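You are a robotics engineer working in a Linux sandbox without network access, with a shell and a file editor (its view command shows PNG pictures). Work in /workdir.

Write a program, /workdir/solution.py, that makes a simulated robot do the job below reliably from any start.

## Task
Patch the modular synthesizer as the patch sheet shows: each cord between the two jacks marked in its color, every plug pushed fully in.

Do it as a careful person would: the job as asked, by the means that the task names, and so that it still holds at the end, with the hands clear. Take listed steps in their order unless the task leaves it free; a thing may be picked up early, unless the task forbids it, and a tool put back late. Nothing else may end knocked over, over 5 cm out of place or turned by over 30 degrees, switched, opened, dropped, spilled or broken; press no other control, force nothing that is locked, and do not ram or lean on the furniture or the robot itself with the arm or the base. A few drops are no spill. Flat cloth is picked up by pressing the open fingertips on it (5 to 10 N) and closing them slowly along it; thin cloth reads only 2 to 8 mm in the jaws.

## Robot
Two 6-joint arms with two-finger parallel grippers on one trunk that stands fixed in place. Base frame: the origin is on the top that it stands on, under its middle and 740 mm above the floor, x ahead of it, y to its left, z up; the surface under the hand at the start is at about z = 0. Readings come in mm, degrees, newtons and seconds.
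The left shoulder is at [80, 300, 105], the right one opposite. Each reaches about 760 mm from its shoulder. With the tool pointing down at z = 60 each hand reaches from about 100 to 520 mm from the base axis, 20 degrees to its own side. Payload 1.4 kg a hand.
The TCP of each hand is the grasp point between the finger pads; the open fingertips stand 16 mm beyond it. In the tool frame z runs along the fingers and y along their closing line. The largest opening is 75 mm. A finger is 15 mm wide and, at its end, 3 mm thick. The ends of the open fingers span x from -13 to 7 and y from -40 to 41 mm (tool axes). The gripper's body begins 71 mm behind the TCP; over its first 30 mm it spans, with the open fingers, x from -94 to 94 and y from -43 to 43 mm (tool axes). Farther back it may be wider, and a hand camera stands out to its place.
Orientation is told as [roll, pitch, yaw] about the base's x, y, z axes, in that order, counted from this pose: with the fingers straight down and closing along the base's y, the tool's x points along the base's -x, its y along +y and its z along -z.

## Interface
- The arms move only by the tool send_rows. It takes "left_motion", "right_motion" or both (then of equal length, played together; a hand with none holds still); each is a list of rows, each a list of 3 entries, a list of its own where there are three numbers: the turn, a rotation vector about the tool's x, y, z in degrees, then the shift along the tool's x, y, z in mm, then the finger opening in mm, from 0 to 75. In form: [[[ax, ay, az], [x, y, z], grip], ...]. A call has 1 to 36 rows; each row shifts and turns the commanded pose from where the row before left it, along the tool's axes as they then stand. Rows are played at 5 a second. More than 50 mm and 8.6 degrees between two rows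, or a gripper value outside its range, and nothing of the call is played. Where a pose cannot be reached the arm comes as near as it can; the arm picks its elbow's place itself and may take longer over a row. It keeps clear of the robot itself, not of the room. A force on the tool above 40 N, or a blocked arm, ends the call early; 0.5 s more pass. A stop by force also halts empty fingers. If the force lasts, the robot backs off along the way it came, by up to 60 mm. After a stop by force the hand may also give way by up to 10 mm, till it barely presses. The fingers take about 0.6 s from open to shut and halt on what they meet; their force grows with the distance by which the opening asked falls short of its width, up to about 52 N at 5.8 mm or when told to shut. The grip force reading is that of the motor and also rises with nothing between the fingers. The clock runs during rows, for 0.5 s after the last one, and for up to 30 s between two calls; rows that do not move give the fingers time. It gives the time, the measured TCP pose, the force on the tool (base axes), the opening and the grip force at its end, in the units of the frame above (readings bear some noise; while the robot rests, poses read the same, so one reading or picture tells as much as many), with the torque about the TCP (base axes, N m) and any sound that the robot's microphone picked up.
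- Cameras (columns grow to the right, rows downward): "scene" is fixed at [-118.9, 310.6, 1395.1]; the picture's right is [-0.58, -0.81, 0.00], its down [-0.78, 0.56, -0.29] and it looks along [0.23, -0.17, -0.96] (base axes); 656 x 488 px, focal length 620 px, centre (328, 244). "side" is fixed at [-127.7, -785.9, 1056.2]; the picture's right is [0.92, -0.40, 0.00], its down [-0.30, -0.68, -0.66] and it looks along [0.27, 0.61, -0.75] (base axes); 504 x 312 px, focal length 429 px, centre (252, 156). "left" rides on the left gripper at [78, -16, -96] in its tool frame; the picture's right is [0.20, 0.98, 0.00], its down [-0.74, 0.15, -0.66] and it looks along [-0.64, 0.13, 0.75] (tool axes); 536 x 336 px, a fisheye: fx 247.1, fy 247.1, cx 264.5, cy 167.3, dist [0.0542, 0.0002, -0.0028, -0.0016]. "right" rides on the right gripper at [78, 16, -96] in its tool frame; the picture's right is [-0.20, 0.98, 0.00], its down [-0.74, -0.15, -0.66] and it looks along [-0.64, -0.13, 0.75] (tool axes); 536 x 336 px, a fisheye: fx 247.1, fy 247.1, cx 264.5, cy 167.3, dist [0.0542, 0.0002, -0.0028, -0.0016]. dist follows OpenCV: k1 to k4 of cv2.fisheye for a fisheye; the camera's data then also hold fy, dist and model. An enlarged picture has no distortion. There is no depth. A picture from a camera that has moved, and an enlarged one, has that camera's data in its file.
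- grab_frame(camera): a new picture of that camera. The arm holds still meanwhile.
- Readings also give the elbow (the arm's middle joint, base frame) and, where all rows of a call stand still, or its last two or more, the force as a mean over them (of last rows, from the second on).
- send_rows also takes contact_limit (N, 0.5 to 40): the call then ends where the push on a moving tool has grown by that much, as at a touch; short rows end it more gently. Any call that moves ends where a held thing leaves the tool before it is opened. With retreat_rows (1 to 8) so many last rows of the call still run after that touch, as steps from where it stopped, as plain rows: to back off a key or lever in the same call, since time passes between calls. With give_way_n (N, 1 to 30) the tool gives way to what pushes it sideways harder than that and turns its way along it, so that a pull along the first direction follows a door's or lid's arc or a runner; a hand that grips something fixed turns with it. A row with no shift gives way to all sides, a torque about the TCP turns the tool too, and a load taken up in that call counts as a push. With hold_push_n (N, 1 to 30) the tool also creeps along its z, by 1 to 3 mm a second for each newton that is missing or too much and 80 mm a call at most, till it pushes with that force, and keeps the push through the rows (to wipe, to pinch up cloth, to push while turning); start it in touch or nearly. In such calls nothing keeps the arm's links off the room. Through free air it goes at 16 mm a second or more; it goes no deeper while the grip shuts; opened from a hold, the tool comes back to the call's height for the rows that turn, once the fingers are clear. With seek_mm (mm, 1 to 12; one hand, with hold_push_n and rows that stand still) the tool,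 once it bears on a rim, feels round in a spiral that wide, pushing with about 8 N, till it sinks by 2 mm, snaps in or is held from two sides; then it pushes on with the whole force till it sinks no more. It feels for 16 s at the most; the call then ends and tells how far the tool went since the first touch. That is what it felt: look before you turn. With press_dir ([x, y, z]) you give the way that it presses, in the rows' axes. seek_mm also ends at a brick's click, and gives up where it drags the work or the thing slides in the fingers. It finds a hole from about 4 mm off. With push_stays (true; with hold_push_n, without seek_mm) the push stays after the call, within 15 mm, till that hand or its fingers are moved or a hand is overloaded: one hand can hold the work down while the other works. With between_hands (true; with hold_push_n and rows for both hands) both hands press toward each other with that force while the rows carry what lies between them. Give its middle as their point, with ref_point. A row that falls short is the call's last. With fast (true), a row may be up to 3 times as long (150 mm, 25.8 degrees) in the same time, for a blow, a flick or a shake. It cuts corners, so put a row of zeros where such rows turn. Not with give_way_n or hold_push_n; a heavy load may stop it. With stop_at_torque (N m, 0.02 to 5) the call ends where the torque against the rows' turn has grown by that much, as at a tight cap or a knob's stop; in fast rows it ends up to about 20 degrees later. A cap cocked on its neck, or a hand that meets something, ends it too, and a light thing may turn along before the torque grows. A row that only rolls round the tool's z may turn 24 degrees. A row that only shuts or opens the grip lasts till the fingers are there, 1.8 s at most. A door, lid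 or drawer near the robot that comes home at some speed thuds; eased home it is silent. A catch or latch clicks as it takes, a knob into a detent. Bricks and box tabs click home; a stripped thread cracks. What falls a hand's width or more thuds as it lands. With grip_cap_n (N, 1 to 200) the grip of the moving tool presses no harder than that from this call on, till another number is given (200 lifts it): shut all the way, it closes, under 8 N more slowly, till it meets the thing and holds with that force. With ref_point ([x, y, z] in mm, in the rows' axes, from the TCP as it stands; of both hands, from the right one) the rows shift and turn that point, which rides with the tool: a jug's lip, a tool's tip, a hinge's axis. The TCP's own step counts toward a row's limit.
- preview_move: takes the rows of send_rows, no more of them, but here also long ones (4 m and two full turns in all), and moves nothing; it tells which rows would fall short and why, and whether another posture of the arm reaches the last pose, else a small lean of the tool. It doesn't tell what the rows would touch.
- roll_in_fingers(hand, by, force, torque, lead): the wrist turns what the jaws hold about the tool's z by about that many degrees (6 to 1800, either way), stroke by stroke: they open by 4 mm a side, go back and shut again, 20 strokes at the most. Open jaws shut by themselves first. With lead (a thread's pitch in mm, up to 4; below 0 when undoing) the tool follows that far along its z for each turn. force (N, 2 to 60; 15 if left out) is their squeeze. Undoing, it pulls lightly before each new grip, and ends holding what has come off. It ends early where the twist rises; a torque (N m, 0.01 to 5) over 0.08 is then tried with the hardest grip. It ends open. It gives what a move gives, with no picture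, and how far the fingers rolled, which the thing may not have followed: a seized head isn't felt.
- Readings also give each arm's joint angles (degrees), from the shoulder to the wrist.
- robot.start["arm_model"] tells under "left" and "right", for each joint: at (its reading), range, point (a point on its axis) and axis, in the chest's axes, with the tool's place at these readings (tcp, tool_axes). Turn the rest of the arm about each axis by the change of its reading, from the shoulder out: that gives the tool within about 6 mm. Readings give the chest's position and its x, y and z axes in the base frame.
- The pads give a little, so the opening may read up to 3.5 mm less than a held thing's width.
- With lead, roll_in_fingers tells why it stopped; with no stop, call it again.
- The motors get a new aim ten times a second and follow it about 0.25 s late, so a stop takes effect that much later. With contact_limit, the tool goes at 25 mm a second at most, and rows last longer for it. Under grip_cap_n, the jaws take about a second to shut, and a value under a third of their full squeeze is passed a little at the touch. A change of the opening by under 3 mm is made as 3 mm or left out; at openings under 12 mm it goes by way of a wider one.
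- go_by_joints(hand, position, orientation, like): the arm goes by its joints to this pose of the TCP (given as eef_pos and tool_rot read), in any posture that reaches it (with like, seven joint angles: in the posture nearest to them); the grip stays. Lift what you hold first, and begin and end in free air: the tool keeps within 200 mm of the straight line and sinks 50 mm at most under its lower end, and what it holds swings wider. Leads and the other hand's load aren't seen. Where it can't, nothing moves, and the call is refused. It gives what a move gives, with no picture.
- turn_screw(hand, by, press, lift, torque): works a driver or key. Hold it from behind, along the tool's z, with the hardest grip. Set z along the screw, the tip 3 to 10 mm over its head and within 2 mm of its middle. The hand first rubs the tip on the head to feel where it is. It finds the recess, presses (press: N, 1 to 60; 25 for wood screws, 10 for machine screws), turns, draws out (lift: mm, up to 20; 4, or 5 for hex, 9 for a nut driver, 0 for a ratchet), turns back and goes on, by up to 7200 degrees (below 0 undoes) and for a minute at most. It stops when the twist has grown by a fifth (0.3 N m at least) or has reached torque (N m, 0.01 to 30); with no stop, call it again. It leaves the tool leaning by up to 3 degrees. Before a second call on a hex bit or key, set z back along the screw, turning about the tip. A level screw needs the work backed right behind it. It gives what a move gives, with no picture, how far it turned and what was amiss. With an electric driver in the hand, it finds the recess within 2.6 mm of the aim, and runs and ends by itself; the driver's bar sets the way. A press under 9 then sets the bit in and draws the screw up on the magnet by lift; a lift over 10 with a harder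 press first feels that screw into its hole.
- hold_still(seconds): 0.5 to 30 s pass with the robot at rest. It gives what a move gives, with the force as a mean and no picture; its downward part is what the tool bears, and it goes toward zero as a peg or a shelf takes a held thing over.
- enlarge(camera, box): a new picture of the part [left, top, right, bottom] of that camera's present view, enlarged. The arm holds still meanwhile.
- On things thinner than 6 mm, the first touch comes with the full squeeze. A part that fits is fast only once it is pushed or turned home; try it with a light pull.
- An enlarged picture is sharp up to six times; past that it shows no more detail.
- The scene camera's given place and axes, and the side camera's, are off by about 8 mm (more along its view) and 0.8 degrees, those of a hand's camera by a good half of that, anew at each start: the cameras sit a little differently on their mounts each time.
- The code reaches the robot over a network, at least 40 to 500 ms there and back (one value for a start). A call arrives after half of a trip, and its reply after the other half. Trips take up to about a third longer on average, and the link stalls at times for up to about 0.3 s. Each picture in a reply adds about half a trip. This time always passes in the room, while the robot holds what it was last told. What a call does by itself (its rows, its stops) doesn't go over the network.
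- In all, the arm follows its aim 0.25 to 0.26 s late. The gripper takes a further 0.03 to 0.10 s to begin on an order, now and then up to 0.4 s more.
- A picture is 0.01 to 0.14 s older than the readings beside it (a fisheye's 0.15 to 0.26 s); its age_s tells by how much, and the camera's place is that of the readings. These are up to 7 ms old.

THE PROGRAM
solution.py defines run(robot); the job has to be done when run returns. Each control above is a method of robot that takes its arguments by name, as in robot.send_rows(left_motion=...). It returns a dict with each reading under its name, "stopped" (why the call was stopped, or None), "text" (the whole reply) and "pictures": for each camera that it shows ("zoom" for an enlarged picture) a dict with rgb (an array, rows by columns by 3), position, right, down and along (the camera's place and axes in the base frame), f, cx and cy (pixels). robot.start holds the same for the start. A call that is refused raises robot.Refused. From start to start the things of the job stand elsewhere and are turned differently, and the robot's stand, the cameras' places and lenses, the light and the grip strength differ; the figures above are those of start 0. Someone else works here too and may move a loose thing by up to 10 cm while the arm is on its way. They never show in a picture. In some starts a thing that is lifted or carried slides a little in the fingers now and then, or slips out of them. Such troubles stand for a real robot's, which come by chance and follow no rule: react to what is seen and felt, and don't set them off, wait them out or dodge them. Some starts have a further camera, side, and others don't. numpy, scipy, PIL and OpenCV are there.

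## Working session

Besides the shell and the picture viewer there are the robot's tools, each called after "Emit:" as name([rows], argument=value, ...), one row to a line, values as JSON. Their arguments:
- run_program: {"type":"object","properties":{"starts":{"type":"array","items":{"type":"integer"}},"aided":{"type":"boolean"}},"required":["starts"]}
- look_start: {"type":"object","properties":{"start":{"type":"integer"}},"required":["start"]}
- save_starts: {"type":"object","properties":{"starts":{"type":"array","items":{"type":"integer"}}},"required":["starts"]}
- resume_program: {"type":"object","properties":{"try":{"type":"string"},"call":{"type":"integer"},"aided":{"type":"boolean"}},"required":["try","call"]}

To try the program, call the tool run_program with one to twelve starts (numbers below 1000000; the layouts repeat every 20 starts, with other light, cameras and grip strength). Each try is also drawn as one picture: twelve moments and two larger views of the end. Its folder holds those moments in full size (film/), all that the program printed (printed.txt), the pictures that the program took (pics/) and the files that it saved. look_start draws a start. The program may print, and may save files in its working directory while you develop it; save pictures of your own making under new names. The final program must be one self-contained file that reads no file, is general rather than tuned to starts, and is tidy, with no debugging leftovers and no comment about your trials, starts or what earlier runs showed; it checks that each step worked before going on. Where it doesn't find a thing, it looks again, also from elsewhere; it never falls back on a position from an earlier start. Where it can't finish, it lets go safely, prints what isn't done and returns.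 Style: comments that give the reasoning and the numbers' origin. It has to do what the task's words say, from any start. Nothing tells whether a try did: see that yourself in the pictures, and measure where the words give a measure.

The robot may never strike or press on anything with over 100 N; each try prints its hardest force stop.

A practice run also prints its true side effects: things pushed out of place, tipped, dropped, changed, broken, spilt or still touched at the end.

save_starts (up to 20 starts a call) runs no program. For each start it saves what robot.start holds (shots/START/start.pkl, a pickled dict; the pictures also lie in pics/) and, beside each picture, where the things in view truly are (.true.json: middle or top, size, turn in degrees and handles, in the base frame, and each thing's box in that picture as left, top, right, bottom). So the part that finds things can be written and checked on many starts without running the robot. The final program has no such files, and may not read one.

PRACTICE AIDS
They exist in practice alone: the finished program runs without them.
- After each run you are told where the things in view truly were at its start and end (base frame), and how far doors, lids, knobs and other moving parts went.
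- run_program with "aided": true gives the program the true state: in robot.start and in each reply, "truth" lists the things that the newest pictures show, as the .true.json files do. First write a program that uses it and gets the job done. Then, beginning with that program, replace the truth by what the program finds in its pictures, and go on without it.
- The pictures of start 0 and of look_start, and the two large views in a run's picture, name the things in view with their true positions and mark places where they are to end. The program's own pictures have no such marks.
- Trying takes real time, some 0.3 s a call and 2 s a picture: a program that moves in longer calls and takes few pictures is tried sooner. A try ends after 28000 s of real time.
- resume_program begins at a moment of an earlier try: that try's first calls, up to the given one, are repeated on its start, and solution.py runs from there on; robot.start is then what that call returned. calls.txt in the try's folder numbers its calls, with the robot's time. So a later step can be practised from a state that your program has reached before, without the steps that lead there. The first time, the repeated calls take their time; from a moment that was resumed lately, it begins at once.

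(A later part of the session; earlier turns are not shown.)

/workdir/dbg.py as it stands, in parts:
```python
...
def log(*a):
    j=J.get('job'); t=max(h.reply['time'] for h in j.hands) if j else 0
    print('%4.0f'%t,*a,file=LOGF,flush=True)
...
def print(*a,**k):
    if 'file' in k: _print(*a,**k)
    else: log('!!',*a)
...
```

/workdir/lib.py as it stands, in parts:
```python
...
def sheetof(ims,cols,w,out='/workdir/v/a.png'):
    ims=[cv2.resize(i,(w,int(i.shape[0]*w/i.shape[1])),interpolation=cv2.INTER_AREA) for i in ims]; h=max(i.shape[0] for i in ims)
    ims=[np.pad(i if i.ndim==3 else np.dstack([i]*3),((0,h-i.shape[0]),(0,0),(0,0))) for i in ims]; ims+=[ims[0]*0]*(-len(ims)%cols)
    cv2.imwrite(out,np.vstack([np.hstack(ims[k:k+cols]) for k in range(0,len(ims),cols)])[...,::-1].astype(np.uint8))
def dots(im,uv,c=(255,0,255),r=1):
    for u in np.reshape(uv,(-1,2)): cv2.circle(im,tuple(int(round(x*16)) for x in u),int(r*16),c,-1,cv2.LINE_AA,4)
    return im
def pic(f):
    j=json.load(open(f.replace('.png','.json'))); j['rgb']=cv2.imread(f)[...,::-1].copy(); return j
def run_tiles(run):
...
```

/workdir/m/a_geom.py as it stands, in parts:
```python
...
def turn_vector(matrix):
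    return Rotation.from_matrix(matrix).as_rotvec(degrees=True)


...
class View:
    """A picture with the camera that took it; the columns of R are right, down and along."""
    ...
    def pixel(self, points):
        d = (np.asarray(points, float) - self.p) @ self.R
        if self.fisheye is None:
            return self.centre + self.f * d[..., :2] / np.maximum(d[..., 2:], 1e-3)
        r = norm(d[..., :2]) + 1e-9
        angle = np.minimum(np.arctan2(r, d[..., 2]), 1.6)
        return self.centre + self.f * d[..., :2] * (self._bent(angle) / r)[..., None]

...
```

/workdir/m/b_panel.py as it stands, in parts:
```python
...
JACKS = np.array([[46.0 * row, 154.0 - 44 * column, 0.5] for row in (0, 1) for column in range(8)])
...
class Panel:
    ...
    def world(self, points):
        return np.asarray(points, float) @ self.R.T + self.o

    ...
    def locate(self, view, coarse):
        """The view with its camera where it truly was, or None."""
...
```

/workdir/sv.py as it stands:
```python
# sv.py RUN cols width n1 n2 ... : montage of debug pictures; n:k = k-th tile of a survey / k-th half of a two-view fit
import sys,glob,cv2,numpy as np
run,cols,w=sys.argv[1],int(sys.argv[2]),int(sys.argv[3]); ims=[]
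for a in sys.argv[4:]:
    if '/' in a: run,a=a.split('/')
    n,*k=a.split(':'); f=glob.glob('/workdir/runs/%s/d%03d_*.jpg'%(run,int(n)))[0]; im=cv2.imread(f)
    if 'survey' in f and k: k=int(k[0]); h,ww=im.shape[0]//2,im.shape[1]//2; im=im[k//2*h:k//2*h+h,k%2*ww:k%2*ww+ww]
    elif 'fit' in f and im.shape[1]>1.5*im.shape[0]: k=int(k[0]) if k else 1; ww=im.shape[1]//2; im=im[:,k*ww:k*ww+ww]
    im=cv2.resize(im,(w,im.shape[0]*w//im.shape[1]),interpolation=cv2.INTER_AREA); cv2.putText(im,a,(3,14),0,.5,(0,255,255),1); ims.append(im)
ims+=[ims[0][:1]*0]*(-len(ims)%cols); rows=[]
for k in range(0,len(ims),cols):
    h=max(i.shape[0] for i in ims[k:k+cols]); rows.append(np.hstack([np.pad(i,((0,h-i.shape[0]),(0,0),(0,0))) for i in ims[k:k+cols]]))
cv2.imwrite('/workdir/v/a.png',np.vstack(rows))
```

Emit:
run_program(starts=[200,202,205,208,211,213,215,217], aided=true)

```text
start 200: the program ran to its end; ended at 2457 s after 1315 calls; force stops 1, the hardest at 46 N; side effects: none; picture: runs/019_start200/film.png
truly, at the start (base frame, mm): red patch cord middle [389.0, -239.0, 12.0]; red patch plug middle [259.0, -228.0, 16.0], turned -86.0 degrees; red patch plug middle [262.0, -268.0, 16.0], turned -86.0 degrees; yellow patch cord middle [348.0, 330.0, 12.0]; yellow patch plug middle [218.0, 341.0, 16.0], turned -86.0 degrees; yellow patch plug middle [221.0, 301.0, 16.0], turned -86.0 degrees; blue patch cord middle [336.0, 490.0, 12.0]; blue patch plug middle [207.0, 500.0, 16.0], turned -86.0 degrees; blue patch plug middle [210.0, 461.0, 16.0], turned -86.0 degrees; green patch cord middle [342.0, 410.0, 12.0]; green patch plug middle [213.0, 421.0, 16.0], turned -86.0 degrees; green patch plug middle [215.0, 381.0, 16.0], turned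 -86.0 degrees; orange patch cord middle [394.0, -318.0, 12.0]; orange patch plug middle [265.0, -308.0, 16.0], turned -86.0 degrees; orange patch plug middle [268.0, -347.0, 16.0], turned -86.0 degrees; purple patch cord middle [383.0, -159.0, 12.0]
truly, at the end (base frame, mm): red patch cord middle [345.0, 122.0, 93.0]; red patch plug middle [292.0, 15.0, 88.0], turned 11.0 degrees; red patch plug middle [423.0, 66.0, 16.0], turned 152.0 degrees; yellow patch cord middle [342.0, 397.0, 26.0]; yellow patch plug middle [220.0, 345.0, 16.0], turned 97.0 degrees; yellow patch plug middle [274.0, 382.0, 18.0], turned -180.0 degrees; blue patch cord middle [359.0, 266.0, 61.0]; blue patch plug middle [345.0, 313.0, 16.0], turned 156.0 degrees; blue patch plug middle [276.0, 234.0, 81.0], turned -132.0 degrees; green patch cord middle [359.0, 114.0, 92.0]; green patch plug middle [280.0, 187.0, 88.0], turned -104.0 degrees; green patch plug middle [437.0, 209.0, 16.0], turned -23.0 degrees; orange patch cord middle [452.0, -121.0, 14.0]; orange patch plug middle [439.0, -21.0, 16.0], turned -59.0 degrees; orange patch plug middle [282.0, -226.0, 16.0], turned -55.0 degrees; purple patch cord middle [306.0, 59.0, 98.0]

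start 202: the program ran to its end; ended at 823 s after 483 calls; force stops 0; side effects: patch green b is still touched; patch green is still touched; picture: runs/019_start202/film.png
truly, at the start (base frame, mm): red patch cord middle [319.0, -152.0, 12.0]; red patch plug middle [192.0, -127.0, 16.0], turned -92.0 degrees; red patch plug middle [190.0, -167.0, 16.0], turned -92.0 degrees; yellow patch cord middle [339.0, 418.0, 12.0]; yellow patch plug middle [212.0, 442.0, 16.0], turned -92.0 degrees; yellow patch plug middle [211.0, 402.0, 16.0], turned -92.0 degrees; blue patch cord middle [345.0, 578.0, 12.0]; blue patch plug middle [218.0, 602.0, 16.0], turned -92.0 degrees; blue patch plug middle [216.0, 562.0, 16.0], turned -92.0 degrees; green patch cord middle [342.0, 498.0, 12.0]; green patch plug middle [215.0, 522.0, 16.0], turned -92.0 degrees; green patch plug middle [213.0, 482.0, 16.0], turned -92.0 degrees; orange patch cord middle [316.0, -232.0, 12.0]; orange patch plug middle [189.0, -207.0, 16.0], turned -92.0 degrees; orange patch plug middle [188.0, -247.0, 16.0], turned -92.0 degrees; purple patch cord middle [322.0, -72.0, 12.0]
truly, at the end (base frame, mm): red patch cord middle [319.0, -152.0, 12.0]; red patch plug middle [192.0, -127.0, 16.0], turned -94.0 degrees; red patch plug middle [190.0, -167.0, 16.0], turned -90.0 degrees; yellow patch cord middle [201.0, 174.0, 98.0]; yellow patch plug middle [253.0, 154.0, 67.0], turned -167.0 degrees; yellow patch plug middle [211.0, 287.0, 67.0], turned -178.0 degrees; blue patch cord middle [345.0, 578.0, 12.0]; blue patch plug middle [218.0, 602.0, 16.0], turned -92.0 degrees; blue patch plug middle [216.0, 562.0, 16.0], turned -92.0 degrees; green patch cord middle [405.0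, 353.0, 92.0]; green patch plug middle [369.0, 339.0, 119.0], turned -117.0 degrees; orange patch cord middle [316.0, -232.0, 12.0]; orange patch plug middle [188.0, -207.0, 16.0], turned -92.0 degrees; orange patch plug middle [187.0, -247.0, 16.0], turned -92.0 degrees; purple patch cord middle [260.0, 160.0, 105.0]; purple patch plug middle [203.0, 68.0, 67.0], turned -115.0 degrees

start 205: the program ran to its end; ended at 943 s after 457 calls; force stops 1, the hardest at 40 N; side effects: patch red a is still touched; patch red is still touched; picture: runs/019_start205/film.png
truly, at the start (base frame, mm): red patch cord middle [375.0, -245.0, 12.0]; red patch plug middle [246.0, -229.0, 16.0], turned -88.0 degrees; red patch plug middle [248.0, -269.0, 16.0], turned -88.0 degrees; yellow patch cord middle [353.0, 325.0, 12.0]; yellow patch plug middle [225.0, 340.0, 16.0], turned -88.0 degrees; yellow patch plug middle [226.0, 300.0, 16.0], turned -88.0 degrees; blue patch cord middle [347.0, 485.0, 12.0]; blue patch plug middle [218.0, 500.0, 16.0], turned -88.0 degrees; blue patch plug middle [220.0, 460.0, 16.0], turned -88.0 degrees; green patch cord middle [350.0, 405.0, 12.0]; green patch plug middle [222.0, 420.0, 16.0], turned -88.0 degrees; green patch plug middle [223.0, 380.0, 16.0], turned -88.0 degrees; orange patch cord middle [378.0, -324.0, 12.0]; orange patch plug middle [249.0, -309.0, 16.0], turned -88.0 degrees; orange patch plug middle [251.0, -349.0, 16.0], turned -88.0 degrees; purple patch cord middle [372.0, -164.0, 12.0]
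truly, at the end (base frame, mm): red patch cord middle [447.0, -72.0, 76.0]; red patch plug middle [406.0, -85.0, 120.0], turned 56.0 degrees; red patch plug middle [382.0, -208.0, 16.0], turned 155.0 degrees; yellow patch cord middle [222.0, 117.0, 164.0]; yellow patch plug middle [235.0, 186.0, 67.0], turned -102.0 degrees; yellow patch plug middle [286.0, 55.0, 67.0], turned -95.0 degrees; blue patch cord middle [347.0, 485.0, 12.0]; blue patch plug middle [218.0, 500.0, 16.0], turned -88.0 degrees; blue patch plug middle [220.0, 460.0, 16.0], turned -88.0 degrees; green patch cord middle [350.0, 405.0, 12.0]; green patch plug middle [222.0, 420.0, 16.0], turned -88.0 degrees; green patch plug middle [223.0, 381.0, 16.0], turned -89.0 degrees; orange patch cord middle [378.0, -324.0, 12.0]; orange patch plug middle [250.0, -309.0, 16.0], turned -88.0 degrees; orange patch plug middle [251.0, -349.0, 16.0], turned -88.0 degrees; purple patch cord middle [312.0, 44.0, 116.0]

start 208: the program ran to its end; ended at 2415 s after 1229 calls; force stops 0; side effects: none; picture: runs/019_start208/film.png
truly, at the start (base frame, mm): red patch cord middle [383.0, -148.0, 12.0]; red patch plug middle [255.0, -126.0, 16.0], turned -91.0 degrees; red patch plug middle [254.0, -166.0, 16.0], turned -91.0 degrees; yellow patch cord middle [390.0, 422.0, 12.0]; yellow patch plug middle [262.0, 444.0, 16.0], turned -91.0 degrees; yellow patch plug middle [261.0, 404.0, 16.0], turned -91.0 degrees; blue patch cord middle [391.0, 582.0, 12.0]; blue patch plug middle [264.0, 604.0, 16.0], turned -91.0 degrees; blue patch plug middle [263.0, 564.0, 16.0], turned -91.0 degrees; green patch cord middle [390.0, 503.0, 12.0]; green patch plug middle [263.0, 524.0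, 16.0], turned -91.0 degrees; green patch plug middle [262.0, 484.0, 16.0], turned -91.0 degrees; orange patch cord middle [382.0, -227.0, 12.0]; orange patch plug middle [254.0, -206.0, 16.0], turned -91.0 degrees; orange patch plug middle [253.0, -246.0, 16.0], turned -91.0 degrees; purple patch cord middle [384.0, -68.0, 12.0]
truly, at the end (base frame, mm): red patch cord middle [317.0, 232.0, 114.0]; red patch plug middle [265.0, 332.0, 67.0], turned -89.0 degrees; red patch plug middle [309.0, 244.0, 67.0], turned -68.0 degrees; yellow patch cord middle [316.0, 352.0, 78.0]; yellow patch plug middle [288.0, 401.0, 16.0], turned -147.0 degrees; yellow patch plug middle [264.0, 289.0, 67.0], turned -50.0 degrees; blue patch cord middle [404.0, 344.0, 59.0]; blue patch plug middle [373.0, 476.0, 17.0], turned -121.0 degrees; blue patch plug middle [312.0, 332.0, 88.0], turned -136.0 degrees; green patch cord middle [386.0, 187.0, 84.0]; green patch plug middle [447.0, 125.0, 16.0], turned 129.0 degrees; green patch plug middle [310.0, 289.0, 88.0], turned 141.0 degrees; orange patch cord middle [381.0, -228.0, 12.0]; orange patch plug middle [253.0, -206.0, 16.0], turned -90.0 degrees; orange patch plug middle [253.0, -246.0, 16.0], turned -91.0 degrees; purple patch cord middle [370.0, 86.0, 74.0]

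start 211: the program ran to its end; ended at 873 s after 464 calls; force stops 0; side effects: patch green b is still touched; patch green is still touched; picture: runs/019_start211/film.png
truly, at the start (base frame, mm): red patch cord middle [384.0, -95.0, 12.0]; red patch plug middle [256.0, -75.0, 16.0], turned -90.0 degrees; red patch plug middle [256.0, -115.0, 16.0], turned -90.0 degrees; yellow patch cord middle [384.0, 475.0, 12.0]; yellow patch plug middle [256.0, 495.0, 16.0], turned -90.0 degrees; yellow patch plug middle [256.0, 455.0, 16.0], turned -90.0 degrees; blue patch cord middle [384.0, 635.0, 12.0]; blue patch plug middle [256.0, 655.0, 16.0], turned -90.0 degrees; blue patch plug middle [256.0, 615.0, 16.0], turned -90.0 degrees; green patch cord middle [384.0, 555.0, 12.0]; green patch plug middle [256.0, 575.0, 16.0], turned -90.0 degrees; green patch plug middle [256.0, 535.0, 16.0], turned -90.0 degrees; orange patch cord middle [384.0, -175.0, 12.0]; orange patch plug middle [256.0, -155.0, 16.0], turned -90.0 degrees; orange patch plug middle [256.0, -195.0, 16.0], turned -90.0 degrees; purple patch cord middle [384.0, -15.0, 12.0]
truly, at the end (base frame, mm): red patch cord middle [384.0, -95.0, 12.0]; red patch plug middle [256.0, -75.0, 16.0], turned -90.0 degrees; red patch plug middle [256.0, -115.0, 16.0], turned -90.0 degrees; yellow patch cord middle [364.0, 245.0, 76.0]; yellow patch plug middle [506.0, 289.0, 17.0], turned 158.0 degrees; yellow patch plug middle [261.0, 340.0, 67.0], turned -156.0 degrees; blue patch cord middle [384.0, 635.0, 12.0]; blue patch plug middle [256.0, 655.0, 16.0], turned -90.0 degrees; blue patch plug middle [256.0, 615.0, 16.0], turned -90.0 degrees; green patch cord middle [458.0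, 429.0, 83.0]; green patch plug middle [321.0, 515.0, 16.0], turned -117.0 degrees; green patch plug middle [422.0, 396.0, 122.0], turned -89.0 degrees; orange patch cord middle [384.0, -175.0, 12.0]; orange patch plug middle [256.0, -155.0, 16.0], turned -91.0 degrees; orange patch plug middle [256.0, -195.0, 16.0], turned -90.0 degrees; purple patch cord middle [311.0, 220.0, 105.0]

start 213: the simulator could not run this start; take another

start 215: the program ran to its end; ended at 497 s after 194 calls; force stops 4, the hardest at 45 N; side effects: patch red a is still touched; picture: runs/019_start215/film.png
truly, at the start (base frame, mm): red patch cord middle [373.0, -97.0, 12.0]; red patch plug middle [245.0, -77.0, 16.0], turned -90.0 degrees; red patch plug middle [245.0, -117.0, 16.0], turned -90.0 degrees; yellow patch cord middle [371.0, 473.0, 12.0]; yellow patch plug middle [243.0, 493.0, 16.0], turned -90.0 degrees; yellow patch plug middle [243.0, 453.0, 16.0], turned -90.0 degrees; blue patch cord middle [370.0, 633.0, 12.0]; blue patch plug middle [242.0, 653.0, 16.0], turned -90.0 degrees; blue patch plug middle [242.0, 613.0, 16.0], turned -90.0 degrees; green patch cord middle [371.0, 553.0, 12.0]; green patch plug middle [242.0, 573.0, 16.0], turned -90.0 degrees; green patch plug middle [243.0, 533.0, 16.0], turned -90.0 degrees; orange patch cord middle [373.0, -177.0, 12.0]; orange patch plug middle [245.0, -157.0, 16.0], turned -90.0 degrees; orange patch plug middle [245.0, -197.0, 16.0], turned -90.0 degrees; purple patch cord middle [373.0, -17.0, 12.0]
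truly, at the end (base frame, mm): red patch cord middle [415.0, -88.0, 12.0]; red patch plug middle [346.0, -86.0, 20.0], turned -90.0 degrees; red patch plug middle [248.0, -117.0, 16.0], turned -81.0 degrees; yellow patch cord middle [371.0, 473.0, 12.0]; yellow patch plug middle [243.0, 493.0, 16.0], turned -90.0 degrees; yellow patch plug middle [243.0, 453.0, 16.0], turned -90.0 degrees; blue patch cord middle [370.0, 633.0, 12.0]; blue patch plug middle [242.0, 653.0, 16.0], turned -90.0 degrees; blue patch plug middle [242.0, 613.0, 16.0], turned -90.0 degrees; green patch cord middle [370.0, 553.0, 12.0]; green patch plug middle [242.0, 573.0, 16.0], turned -90.0 degrees; green patch plug middle [242.0, 533.0, 16.0], turned -90.0 degrees; orange patch cord middle [373.0, -177.0, 12.0]; orange patch plug middle [245.0, -157.0, 16.0], turned -90.0 degrees; orange patch plug middle [245.0, -197.0, 16.0], turned -90.0 degrees; purple patch cord middle [373.0, -17.0, 12.0]

start 217: the program ran to its end; ended at 2128 s after 1020 calls; force stops 0; side effects: none; picture: runs/019_start217/film.png
truly, at the start (base frame, mm): red patch cord middle [356.0, -251.0, 12.0]; red patch plug middle [228.0, -227.0, 16.0], turned -92.0 degrees; red patch plug middle [227.0, -267.0, 16.0], turned -92.0 degrees; yellow patch cord middle [373.0, 319.0, 12.0]; yellow patch plug middle [246.0, 343.0, 16.0], turned -92.0 degrees; yellow patch plug middle [244.0, 303.0, 16.0], turned -92.0 degrees; blue patch cord middle [378.0, 479.0, 12.0]; blue patch plug middle [251.0, 503.0, 16.0], turned -92.0 degrees; blue patch plug middle [249.0, 463.0, 16.0], turned -92.0 degrees; green patch cord middle [376.0, 399.0, 12.0]; green patch plug middle [248.0, 423.0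, 16.0], turned -92.0 degrees; green patch plug middle [247.0, 383.0, 16.0], turned -92.0 degrees; orange patch cord middle [353.0, -330.0, 12.0]; orange patch plug middle [226.0, -307.0, 16.0], turned -92.0 degrees; orange patch plug middle [224.0, -347.0, 16.0], turned -92.0 degrees; purple patch cord middle [358.0, -171.0, 12.0]
truly, at the end (base frame, mm): red patch cord middle [378.0, 190.0, 109.0]; red patch plug middle [289.0, 143.0, 67.0], turned -124.0 degrees; red patch plug middle [395.0, 161.0, 17.0], turned 178.0 degrees; yellow patch cord middle [236.0, 88.0, 94.0]; yellow patch plug middle [286.0, 55.0, 67.0], turned -167.0 degrees; yellow patch plug middle [244.0, 188.0, 67.0], turned -74.0 degrees; blue patch cord middle [421.0, 432.0, 15.0]; blue patch plug middle [327.0, 424.0, 16.0], turned -50.0 degrees; blue patch plug middle [295.0, 419.0, 21.0], turned -126.0 degrees; green patch cord middle [419.0, 237.0, 15.0]; green patch plug middle [389.0, 354.0, 16.0], turned 10.0 degrees; green patch plug middle [361.0, 317.0, 17.0], turned 99.0 degrees; orange patch cord middle [353.0, -329.0, 12.0]; orange patch plug middle [225.0, -306.0, 16.0], turned -90.0 degrees; orange patch plug middle [224.0, -347.0, 16.0], turned -92.0 degrees; purple patch cord middle [345.0, -71.0, 65.0]
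```

```bash
cd /workdir && cat > lg.sh <<'E'
#!/bin/sh
# compact log: lg.sh RUN FROM TO [extra grep -v pattern]
awk -v a=${2:-0} -v b=${3:-99999} '$1>=a && $1<=b' /workdir/runs/$1/log.txt | grep -v "settle\|picked\|${4:-zzzz}" | sed -e 's/  */ /g; s/\[ /[/g; s/ real [0-9]*//; s/Trying again: //; s/ \[1, 1\]//; s/ \[1\]//; s/\. /  /g; s/\.\]/]/g; s/^ //' | awk '{t=$1; $1=""; if($2=="SURVEY") printf "\n%s%s",t,$0; else printf " |%s",$0} END{print ""}'
E
sh lg.sh 019_start215 | cut -c1-900; sh lg.sh 019_start202 | cut -c1-900
```

```text
 | variant B | no bearings | no bearings | no bearings | cal [6, 6] [247.4 220.3 61 ]
127 SURVEY 1 12/12 y[10 224 -45] az187 r-25 y[9 265 -45] az177 r-3 | pick l | fit 2 y[-9 233 -42] az179 r-14 s0.40 | fit 3 y[-14 231 -44] az180 r-10 s0.35 | TEXT ['stops so far: 1, the hardest at 45 N', 'stopped in row 2 (left hand): the force on the tool passed its limit at 45 N (the readings are from after the stop); the commanded pose is now the measured one'] | !! the left arm stopped (stopped in row 2 (left hand): the force on the tool passed its limit at 45 N (the readings are from after the stop); the commanded pose is now the measured one). | scene 4
183 SURVEY 5 12/12 y[10 224 -45] az187 r-26 y[9 265 -45] az178 r-7 | pick l | TEXT ['stops so far: 2, the hardest at 45 N', 'stopped in row 6 (left hand): the force on the tool passed its limit at 40 N (the readings are from after the stop); the commanded pose is now the measured one'] | !! the left arm stopped (stopped in row 6 (left hand): the force on the tool passed its limit at 40 N (the readings are from after the stop); the commanded pose is now the measured one). | scene 6
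220 SURVEY 7 12/12 y[9 224 -45] az184 r-12 y[9 265 -45] az176 r-9 | pick l | fit 8 y[-9 233 -40] az174 r-12 s0.35 | fit 9 y[-11 230 -41] az176 r-8 s0.28 | TEXT ['stops so far: 3, the hardest at 45 N', 'stopped in row 2 (left hand): the force on the tool passed its limit at 41 N (the readings are from after the stop); the commanded pose is now the measured one'] | !! the left arm stopped (stopped in row 2 (left hand): the force on the tool passed its limit at 41 N (the readings are from after the stop); the commanded pose is now the measured one). | scene 10
277 SURVEY 11 12/12 p[9 -265 -45] az179 r-10 p[9 -225 -45] az177 r-8 | pick l | fit 12 p[-8 -234 -59] az176 r-16 s0.25 | !! the purple plug cannot be taken where it lies. | scene 13
321 SURVEY 14 12/12 p[9 -265 -45] az178 r-9 p[9 -225 -45] az177 r-9 | pick l | fit 15 p[-6 -234 -57] az177 r-23 s0.27 | !! the purple plug cannot be taken where it lies. | scene 16
366 SURVEY 17 12/12 p[9 -225 -45] az176 r-4 p[9 -265 -45] az177 r-6 | pick l | fit 18 p[-7 -234 -53] az177 r-12 s0.32 | !! the purple plug cannot be taken where it lies. | scene 19
422 SURVEY 20 12/12 r[9 -345 -46] az180 r-12 r[9 -305 -45] az177 r-6 | pick l | fit 21 r[-10 -322 -34] az179 r-14 s0.39 | fit 22 r[-12 -316 -36] az181 r-11 s0.35 | held 23 [14 17] 1,2 a18 s0.16 0 | !! the red plug is not in the fingers as it should be. | scene 24 | lay left r[110 -340 -45] az180 r0 | TEXT ['stops so far: 4, the hardest at 45 N', 'stopped in row 5 (left hand): the force on the tool passed its limit at 40 N (the readings are from after the stop); the commanded pose is now the measured one'] | CRASH // File "solution.py", line 800, in follow // heard = self.command(commands, **options) // File "solution.py", line 1688, in g // r=f(*a,**k) // File "solution.py", line 784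, in command // raise Trouble(f"the {self.side} arm stopped ({reply['stopped'] or 'fell short'})") // <run_path>.Trouble: the left arm stopped (stopped in row 5 (left hand): the force on the tool passed its l
 | variant B | cal [6, 6] [204.2 171.7 61 ]
95 SURVEY 1 12/12 y[8 224 -45] az180 r2 y[9 265 -45] az179 r-6 | pick l | fit 2 y[12 226 -46] az181 r-13 s0.39 | fit 3 y[13 227 -47] az179 r-7 s0.34 | held 4 [0 10] -1,0 a2 s0.34 1 | held 5 [-4 14] -1,2 a70 s0.24 11 | swung 6 w13.5 lag18 y130 | enter 1 | held 6 [-3 13] -0,1 a70 s0.29 0 | pushed 6 10.5 [0 0 3] | in az 111 [0 0 -11] | pushed 27 19.7 [0 -2 14] | pushed 33 31.8 snap [0 -4 18] | pushed 24 31.8 [1 0 22] | back -0.75 7 | seated 1
203 SURVEY 8 11/11 y[53 252 -45] az163 r-5 | pick l | fit 9 y[55 252 -41] az163 r-16 s0.37 | fit 10 y[54 252 -41] az162 r-14 s0.35 | held 11 [-2 8] -0,-1 a15 s0.32 1 | TEXT ['stopped in row 2 (left hand): the held thing left the tool; the commanded pose is now the measured one'] | !! the left arm stopped (stopped in row 2 (left hand): the held thing left the tool; the commanded pose is now the measured one). | scene 12
280 SURVEY 13 11/11 y[239 24 -45] az96 r-2 | pick l | fit 14 y[238 25 -45] az93 r-8 s0.33 | fit 15 y[240 25 -46] az95 r-9 s0.32 | held 16 [-5 16] -0,-0 a16 s0.27 1 | held 17 [-3 10] -0,-1 a15 s0.30 1 | held 18 [-10 17] 0,1 a59 s0.25 11 | swung 10 w13.3 lag35 y-10 | enter 12 | held 19 [-11 19] 1,-2 a58 s0.25 1 | pushed 6 12.9 [-1 -0 4] | in az 180 [7 2 -13] | pushed 27 23.3 [2 -2 18] | pushed 33 38.9 snap [2 -2 20] | pushed 24 38.8 [-2 1 23] | back -0.25 20 | seated 12
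469 SURVEY 21 10/10 p[8 -265 -45] az180 r1 p[8 -226 -45] az179 r4 | pick l | fit 22 p[7 -225 -42] az183 r2 s0.29 | fit 23 p[8 -224 -43] az182 r0 s0.29 | held 24 [-2 11] 0,-1 a1 s0.29 1 | held 25 [-7 17] 0,1 a64 s0.24 11 | swung 7 w13.3 lag18 y-169 | enter 6 | held 26 [-8 20] -0,-1 a59 s0.29 1 | pushed 6 12.4 [1 -1 6] | in az 170 [1 1 -13] | pushed 27 24.7 [1 -2 19] | pushed 33 37.6 snap [2 -3 23] | pushed 24 37.6 [-0 0 24] | back -1.0 27 | seated 6
584 SURVEY 28 9/9 p[2 -257 -45] az218 r-7 | pick l | fit 29 p[2 -255 -44] az217 r-11 s0.34 | fit 30 p[3 -255 -44] az217 r-11 s0.31 | held 31 [-4 9] 0,-1 a12 s0.28 1 | held 32 [-8 11] -0,0 a63 s0.20 11 | swung 8 w13.5 lag25 y-171 | enter 3 | held 33 [-10 12] -1,1 a61 s0.19 0 | pushed 6 10.2 [-0 0 5] | in az 210 [-2 -1 -11] | pushed 27 25.2 [1 -1 12] | pushed 33 33.1 snap [0 -0 25] | pushed 24 33.0 [-0 -0 24] | back -0.75 34 | seated 3
712 SURVEY 35 8/8 g[9 305 -45] az181 r1 g[9 344 -45] az179 r-6 | pick l | fit 36 g[7 305 -42] az177 r0 s0.34 | fit 37 g[5 307 -42] az178 r1 s0.28 | held 38 [-7 9] -0,-1 a15 s0.28 1 | held 39 [-7 7] -0,1 a74 s0.22 11 | swung 8 w13.5 lag38 y168 | enter 9 | held 40 [-6 7] -0,-0 a54 s0.23 1 | pushed 6 10.1 [1 -0 5] | in az 210 [0 1 -11] | pushed 6 10.0 [0 -1 4] | missed: the plug did not go into back jack 2 | held 41 [-7 8] -0,-1 a73 s0.25 11 | CRASH File "solution.py", line 1735, in <lambda> // wrap(Job,'swing_upright',pre=_sw,post=lambda r,s,h,e:log(' swung',len(J['steps']),'w%.1f'%J['steps'][1][0] if len(J['steps'])>1 else '','lag%.0f'%max(x[1] for x in J['steps']),'y%.0f'%s.panel.local(h.pose()[0])[1])) // ~~~^^^^^^^^^^^^^^^^^^^^^^^^^^ // ValueError: max() iterable argument is empty // | END seated 4 previews 50
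```

```bash
cd /workdir && sed -i 's/grep -v "settle\\|picked\\|/grep -v "settle\\|picked\\|TEXT\\|pushed 24\\|^ *[0-9]*  *fit\\|/; s/s\/^ \/\//s\/^ \/\/; s\/; the commanded.*\/\/; s\/the [a-z]* arm stopped (stopped\/\/; s\/ \\[[-0-9 ]*\\]$\/\/; s\/ (the readings.*\/\//' lg.sh; sh lg.sh 019_start200 0 1900 | cut -c1-560;  sh lg.sh 019_start205 | cut -c1-560
```

```text
 | variant B | cal [6, 6] [257.3 67.6 61 ]
90 SURVEY 1 12/12 y[11 224 -45] az176 r-13 y[11 265 -45] az177 r-10 | pick l | held 4 [4 19] -1,2 a3 s0.19 1 | !! the yellow plug is not in the fingers as it should be. | scene 5
145 SURVEY 6 12/12 p[9 -265 -45] az177 r5 p[10 -225 -45] az178 r-2 | pick r | held 9 [-8 13] -0,-0 a9 s0.25 1 | held 10 [-8 12] -1,1 a14 s0.27 1 | held 11 [-12 9] -1,-4 a23 s0.17 00 | !! the purple plug is not in the fingers as it should be. | scene 12 | lay right p[110 -260 -45] az180 r0
258 SURVEY 13 12/12 y[11 226 -45] az176 r-15 y[11 265 -45] az176 r-12 | pick l | held 16 [2 19] -1,2 a30 s0.19 0 | !! the yellow plug is not in the fingers as it should be. | scene 17
320 SURVEY 18 12/12 y[11 265 -45] az176 r-15 y[10 226 -45] az177 r-4 | pick l | held 21 [4 19] -2,1 a5 s0.20 1 | !! the yellow plug is not in the fingers as it should be. | scene 22
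375 SURVEY 23 12/12 p[83 -265 -45] az227 r-9 p[20 -254 -45] az192 r2 | pick r | held 26 [-5 13] -0,0 a2 s0.24 1 | held 27 [-6 15] -1,2 a63 s0.22 11 | swung 6 w13.6 lag16 y-170 | enter 6 | held 28 [-9 19] -0,3 a51 s0.24 1 | pushed 6 13.5 | in az 190 | pushed 27 27.2 | pushed 33 40.0 snap | back -0.5 29 | seated 6
500 SURVEY 30 11/11 p[143 -212 -45] az278 r-27 | pick r | held 33 [-1 14] -0,1 a-28 s0.19 0 | !! the purple plug is not in the fingers as it should be. | scene 34 | lay right p[10 -260 -45] az180 r0
573 SURVEY 35 11/11 p[9 -259 -45] az211 r1 | pick r | held 38 [-6 13] -1,-0 a5 s0.24 1 | held 39 [-7 12] -0,-1 a65 s0.20 11 | swung 9 w13.3 lag26 y-50 | enter 3 | held 40 [-8 13] 0,-0 a64 s0.25 1 | pushed 6 10.4 | in az 180 | pushed 27 23.9 | pushed 33 39.8 snap | back -0.5 41 | seated 3
687 SURVEY 42 10/10 g[11 345 -45] az175 r-14 g[9 305 -45] az180 r2 | pick l | held 45 [-7 9] 2,-0 a28 s0.21 1 | held 46 [-6 1] 2,168 a104 s0.13 00 | !! the green plug is not in the fingers as it should be. | scene 47 | lay left g[110 340 -45] az180 r0
774 SURVEY 48 10/10 r[9 -345 -45] az176 r-5 r[9 -305 -44] az174 r-3 | pick r | held 51 [-7 12] -1,1 a21 s0.28 1 | held 52 [-6 10] -0,2 a67 s0.24 11 | swung 5 w13.3 lag28 y-169 | enter 13 | held 53 [-6 11] -1,4 a39 s0.24 1 | pushed 6 11.0 | in az 180 | pushed 6 11.5 | rests 13
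872 SURVEY 54 9/9 r[44 -210 -45] az179 r-17 | pick r | held 57 [-4 14] 0,0 a21 s0.30 1 | held 58 [-2 12] 1,1 a14 s0.32 1 | held 59 [-3 10] -0,2 a66 s0.20 11 | swung 7 w13.3 lag34 y-168 | enter 10 | held 60 [-2 9] 0,2 a66 s0.24 1 | missed: the plug did not enter back jack 3 | !! in row 3 (right hand): the force on the tool passed its limit at 46 N | scene 61 | lay right r[10 -260 -45] az180 r0
1049 SURVEY 62 9/9 r[8 -261 -45] az162 r-2 | pick r | held 65 [-1 10] 0,0 a14 s0.27 1 | !! in row 2 (right hand): the held thing left the tool | scene 66
1119 SURVEY 67 9/9 r[178 -135 -45] az236 r-5 | pick l | held 70 [-2 12] 0,1 a13 s0.31 1 | !! in row 2 (left hand): the held thing left the tool | scene 71
1196 SURVEY 72 9/9 g[91 351 -45] az215 r-1 g[7 346 -45] az154 r-8 | pick l | held 75 [-9 11] 2,2 a29 s0.21 1 | held 76 [-8 14] 2,0 a26 s0.21 1 | held 77 [-4 10] 0,2 a-12 s0.24 00 | !! the green plug is not in the fingers as it should be. | scene 78 | lay left g[110 320 -45] az220 r0
1295 SURVEY 79 9/9 g[118 356 -45] az120 r1 g[95 320 -45] az212 r-6 | pick l | held 82 [-4 10] 2,-1 a20 s0.21 1 | held 83 [-7 11] -0,7 a82 s0.18 11 | swung 7 w13.3 lag33 y150 | enter 9 | held 84 [-7 11] 0,1 a81 s0.20 1 | pushed 6 11.3 | in az 180 | pushed 6 11.3 | rests 9
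1391 SURVEY 85 8/8 g[125 316 -45] az92 r-2 | pick l | held 88 [-3 9] 1,0 a11 s0.24 1 | !! in row 2 (left hand): the held thing left the tool | scene 89
1466 SURVEY 90 8/8 g[196 112 -45] az61 r8 | pick l | !! the green plug is no longer where it was. | scene 93
1506 SURVEY 94 8/8 g[196 112 -45] az61 r7 | pick l | !! the green plug is no longer where it was. | scene 97
1546 SURVEY 98 8/8 o[8 -423 -45] az175 r5 o[10 -383 -45] az180 r-7 | pick r | held 101 [-3 10] 0,1 a15 s0.23 1 | !! in row 2 (right hand): the held thing left the tool | scene 102
1622 SURVEY 103 8/8 o[30 -298 -45] az221 r-7 o[201 -106 -45] az206 r4 | pick r | !! the orange plug is no longer where it was. | scene 105
1661 SURVEY 106 8/8 o[30 -298 -44] az221 r-8 o[201 -106 -45] az208 r1 | pick r | !! the orange plug cannot be taken where it lies. | scene 108
1702 SURVEY 109 8/8 b[9 424 -45] az180 r4 b[11 385 -45] az175 r-11 | pick l | held 112 [-8 13] 3,1 a24 s0.24 1 | held 113 [-8 13] 3,1 a26 s0.24 1 | held 114 [-6 2] 2,166 a103 s0.14 00 | !! the blue plug is not in the fingers as it should be. | scene 115 | lay left b[10 340 -45] az180 r0
1803 SURVEY 116 8/8 b[131 365 -45] az116 r2 b[5 364 -45] az154 r-5 | pick l | held 119 [-5 9] 0,2 a13 s0.25 1 | held 120 [-7 10] 0,2 a72 s0.18 11 | swung 8 w13.3 lag44 y169 | enter 8 | held 121 [-7 10] 0,2 a68 s0.23 1 | pushed 6 14.5 | in az 180 | pushed 6 14.6 | rests 8
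1900 SURVEY 122 7/7 b[141 344 -45] az79 r-1 | pick l
 | cal [6, 6] [240.9 80 61 ]
106 SURVEY 1 12/12 y[9 225 -45] az181 r-5 y[9 265 -45] az179 r-2 | pick l | !! in row 1 (left hand): the force on the tool passed its limit at 40 N | scene 4
156 SURVEY 5 12/12 y[9 225 -45] az180 r-1 y[9 265 -45] az178 r-0 | pick l | held 8 [-3 11] 0,0 a14 s0.31 1 | held 9 [-7 17] 1,0 a73 s0.22 11 | swung 7 w13.3 lag30 y111 | enter 12 | held 10 [-8 17] 0,-1 a76 s0.25 1 | pushed 6 13.7 | in az 180 | pushed 27 34.9 snap | back -0.75 11 | seated 12
303 SURVEY 12 11/11 y[91 230 -45] az157 r-11 | pick l | held 15 [-2 7] 0,2 a14 s0.31 1 | held 16 [-7 10] 0,2 a75 s0.20 11 | swung 8 w13.4 lag27 y91 | enter 1 | held 17 [-7 11] -0,-4 a59 s0.27 1 | pushed 6 11.8 | in az 180 | pushed 27 21.5 | pushed 33 34.7 snap | back -0.25 18 | seated 1
449 SURVEY 19 10/10 p[10 -225 -45] az179 r3 p[9 -265 -45] az178 r4 | pick r | held 22 [-4 11] -0,1 a7 s0.26 1 | held 23 [-7 14] 0,-0 a66 s0.23 11 | swung 7 w13.2 lag23 y-169 | enter 3 | held 24 [-10 17] -1,0 a60 s0.23 0 | pushed 6 12.7 | in az 180 | pushed 27 35.9 snap | back -0.5 25 | seated 3
583 SURVEY 26 9/9 p[102 -237 -44] az208 r-15 | pick r | held 29 [-4 9] -0,-2 a13 s0.28 1 | held 30 [-8 13] 0,-3 a69 s0.19 11 | swung 8 w13.3 lag26 y-110 | enter 6 | held 31 [-11 15] -0,-1 a67 s0.21 0 | pushed 6 12.3 | in az 190 | pushed 27 32.4 snap | back -1.0 32 | seated 6
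710 SURVEY 33 8/8 r[9 -305 -44] az181 r-2 r[10 -344 -45] az184 r-10 | pick r | held 36 [-4 10] 0,0 a15 s0.30 1 | held 37 [-5 8] -0,7 a82 s0.17 00 | !! the red plug is not in the fingers as it should be. | scene 38 | lay right r[10 -260 -45] az180 r0
815 SURVEY 39 8/8 r[29 -260 -44] az182 r-1 r[130 -287 -45] az256 r-1 | pick r | held 42 [-4 10] 0,-1 a14 s0.31 1 | held 43 [-5 9] -1,5 a73 s0.21 11 | swung 9 w13.2 lag31 y-168 | enter 13 | held 44 [-6 10] 0,-2 a71 s0.29 1 | pushed 6 9.2 | in az 180 | pushed 6 9.5 | missed: the plug did not go into back jack 6 | held 45 [-5 12] -2,2 a32 s0.20 11 | CRASH File "solution.py", line 1735, in <lambda> // wrap(Job,'swing_upright',pre=_sw,post=lambda r,s,h,e:log(' swung',len(J['steps']),'w%.1f'%J['steps'][1][0] if len(J['steps'])>1 else '','lag%.0f'%max(x[1] for 
```

```bash
cd /workdir && python3 sv.py 019_start200 5 260 3 4 11 33 46 77 52 53 27 28 019_start205/3 37 45 9 16; grep -n "fit 2 \|fit 3 " runs/019_start200/log.txt runs/019_start205/log.txt; grep -n "" runs/019_start202/calls.txt | awk -F'[ ,]+' '{print}' | sed -n '98,112p' | cut -c1-200
```

```text
runs/019_start200/log.txt:5: 109      fit 2 y[ 12 226 -45] az181 r-12 s0.40 [1, 1]
runs/019_start200/log.txt:6: 112      fit 3 y[ 14 227 -46] az179 r-14 s0.35 [1]
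runs/019_start205/log.txt:4: 130      fit 2 y[  8 226 -46] az181 r-11 s0.41 [1, 1]
runs/019_start205/log.txt:5: 134      fit 3 y[  8 228 -46] az179 r-9 s0.35 [1]
98:98 156.4 s preview_move
99:99 156.7 s preview_move
100:100 157.0 s preview_move
101:101 157.3 s preview_move
102:102 157.7 s preview_move
103:103 159.4 s send_rows
104:104 163.0 s send_rows
105:105 165.0 s send_rows
106:106 165.3 s grab_frame
107:107 167.5 s enlarge
108:108 171.0 s send_rows
109:109 172.4 s send_rows
110:110 174.4 s send_rows
111:111 176.0 s send_rows
112:112 178.5 s send_rows
```

View /workdir/v/a.png

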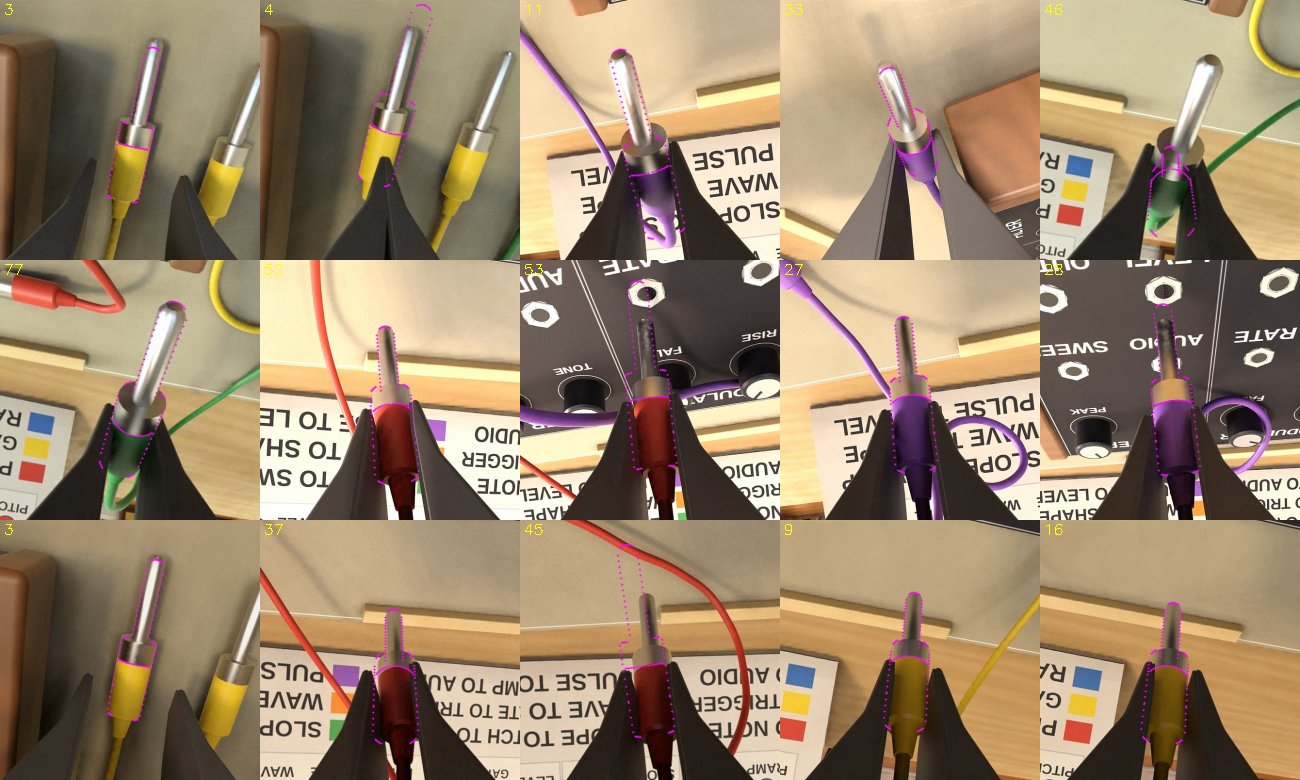

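```bash
cd /workdir && cat > t2.py <<'E'
from lib import *
run=sys.argv[1]
fs=sorted(glob.glob('runs/%s/pics/*.png'%run),key=lambda f:int(f.split('/')[-1].split('_')[0]))
pan,_=run_tiles(run); print(pan.o,pan.camera_error,[f.split('/')[-1] for f in fs[:24]])
ims=[]
for f in [f for f in fs if 'left' in f and '000' not in f][:9]:
    v=View(pic(f)); r=pan.locate(v,True); im=v.rgb.copy()
    if r: print(f[-13:],r.p-v.p,turn_vector(r.R@v.R.T)); dots(im,r.pixel(pan.world(JACKS)),(0,255,0),2)
    else: print(f[-13:],None)
    dots(im,v.pixel(pan.world(JACKS)),(255,0,255),2); ims.append(im)
sheetof(ims,3,430)
E
python3 t2.py 019_start215
```

```text
[247.4 220.3  61. ] [-0.   0.  -5.9  0.6 -0.2  0. ] ['000_scene.png', '000_left.png', '000_right.png', '000_side.png', '007_scene.png', '008_zoom.png', '009_zoom.png', '014_left.png', '017_left.png', '020_left.png', '022_left.png', '025_left.png', '028_left.png', '030_left.png', '033_left.png', '036_left.png', '048_right.png', '050_right.png', '053_right.png', '055_right.png', '058_right.png', '060_right.png', '067_zoom.png', '068_zoom.png']
/014_left.png [ -1.1 -12.8   4.8] [-2.8  3.   3. ]
/017_left.png [ -3.2 -12.7   5.1] [-2.6  3.6  3.3]
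/020_left.png None
/022_left.png None
/025_left.png [-8.2 -7.8 -0. ] [-2.   3.4  3.3]
/028_left.png None
/030_left.png None
/033_left.png None
/036_left.png [ -6.1 -12.6  -5.6] [-4.5  3.9  0.9]
```

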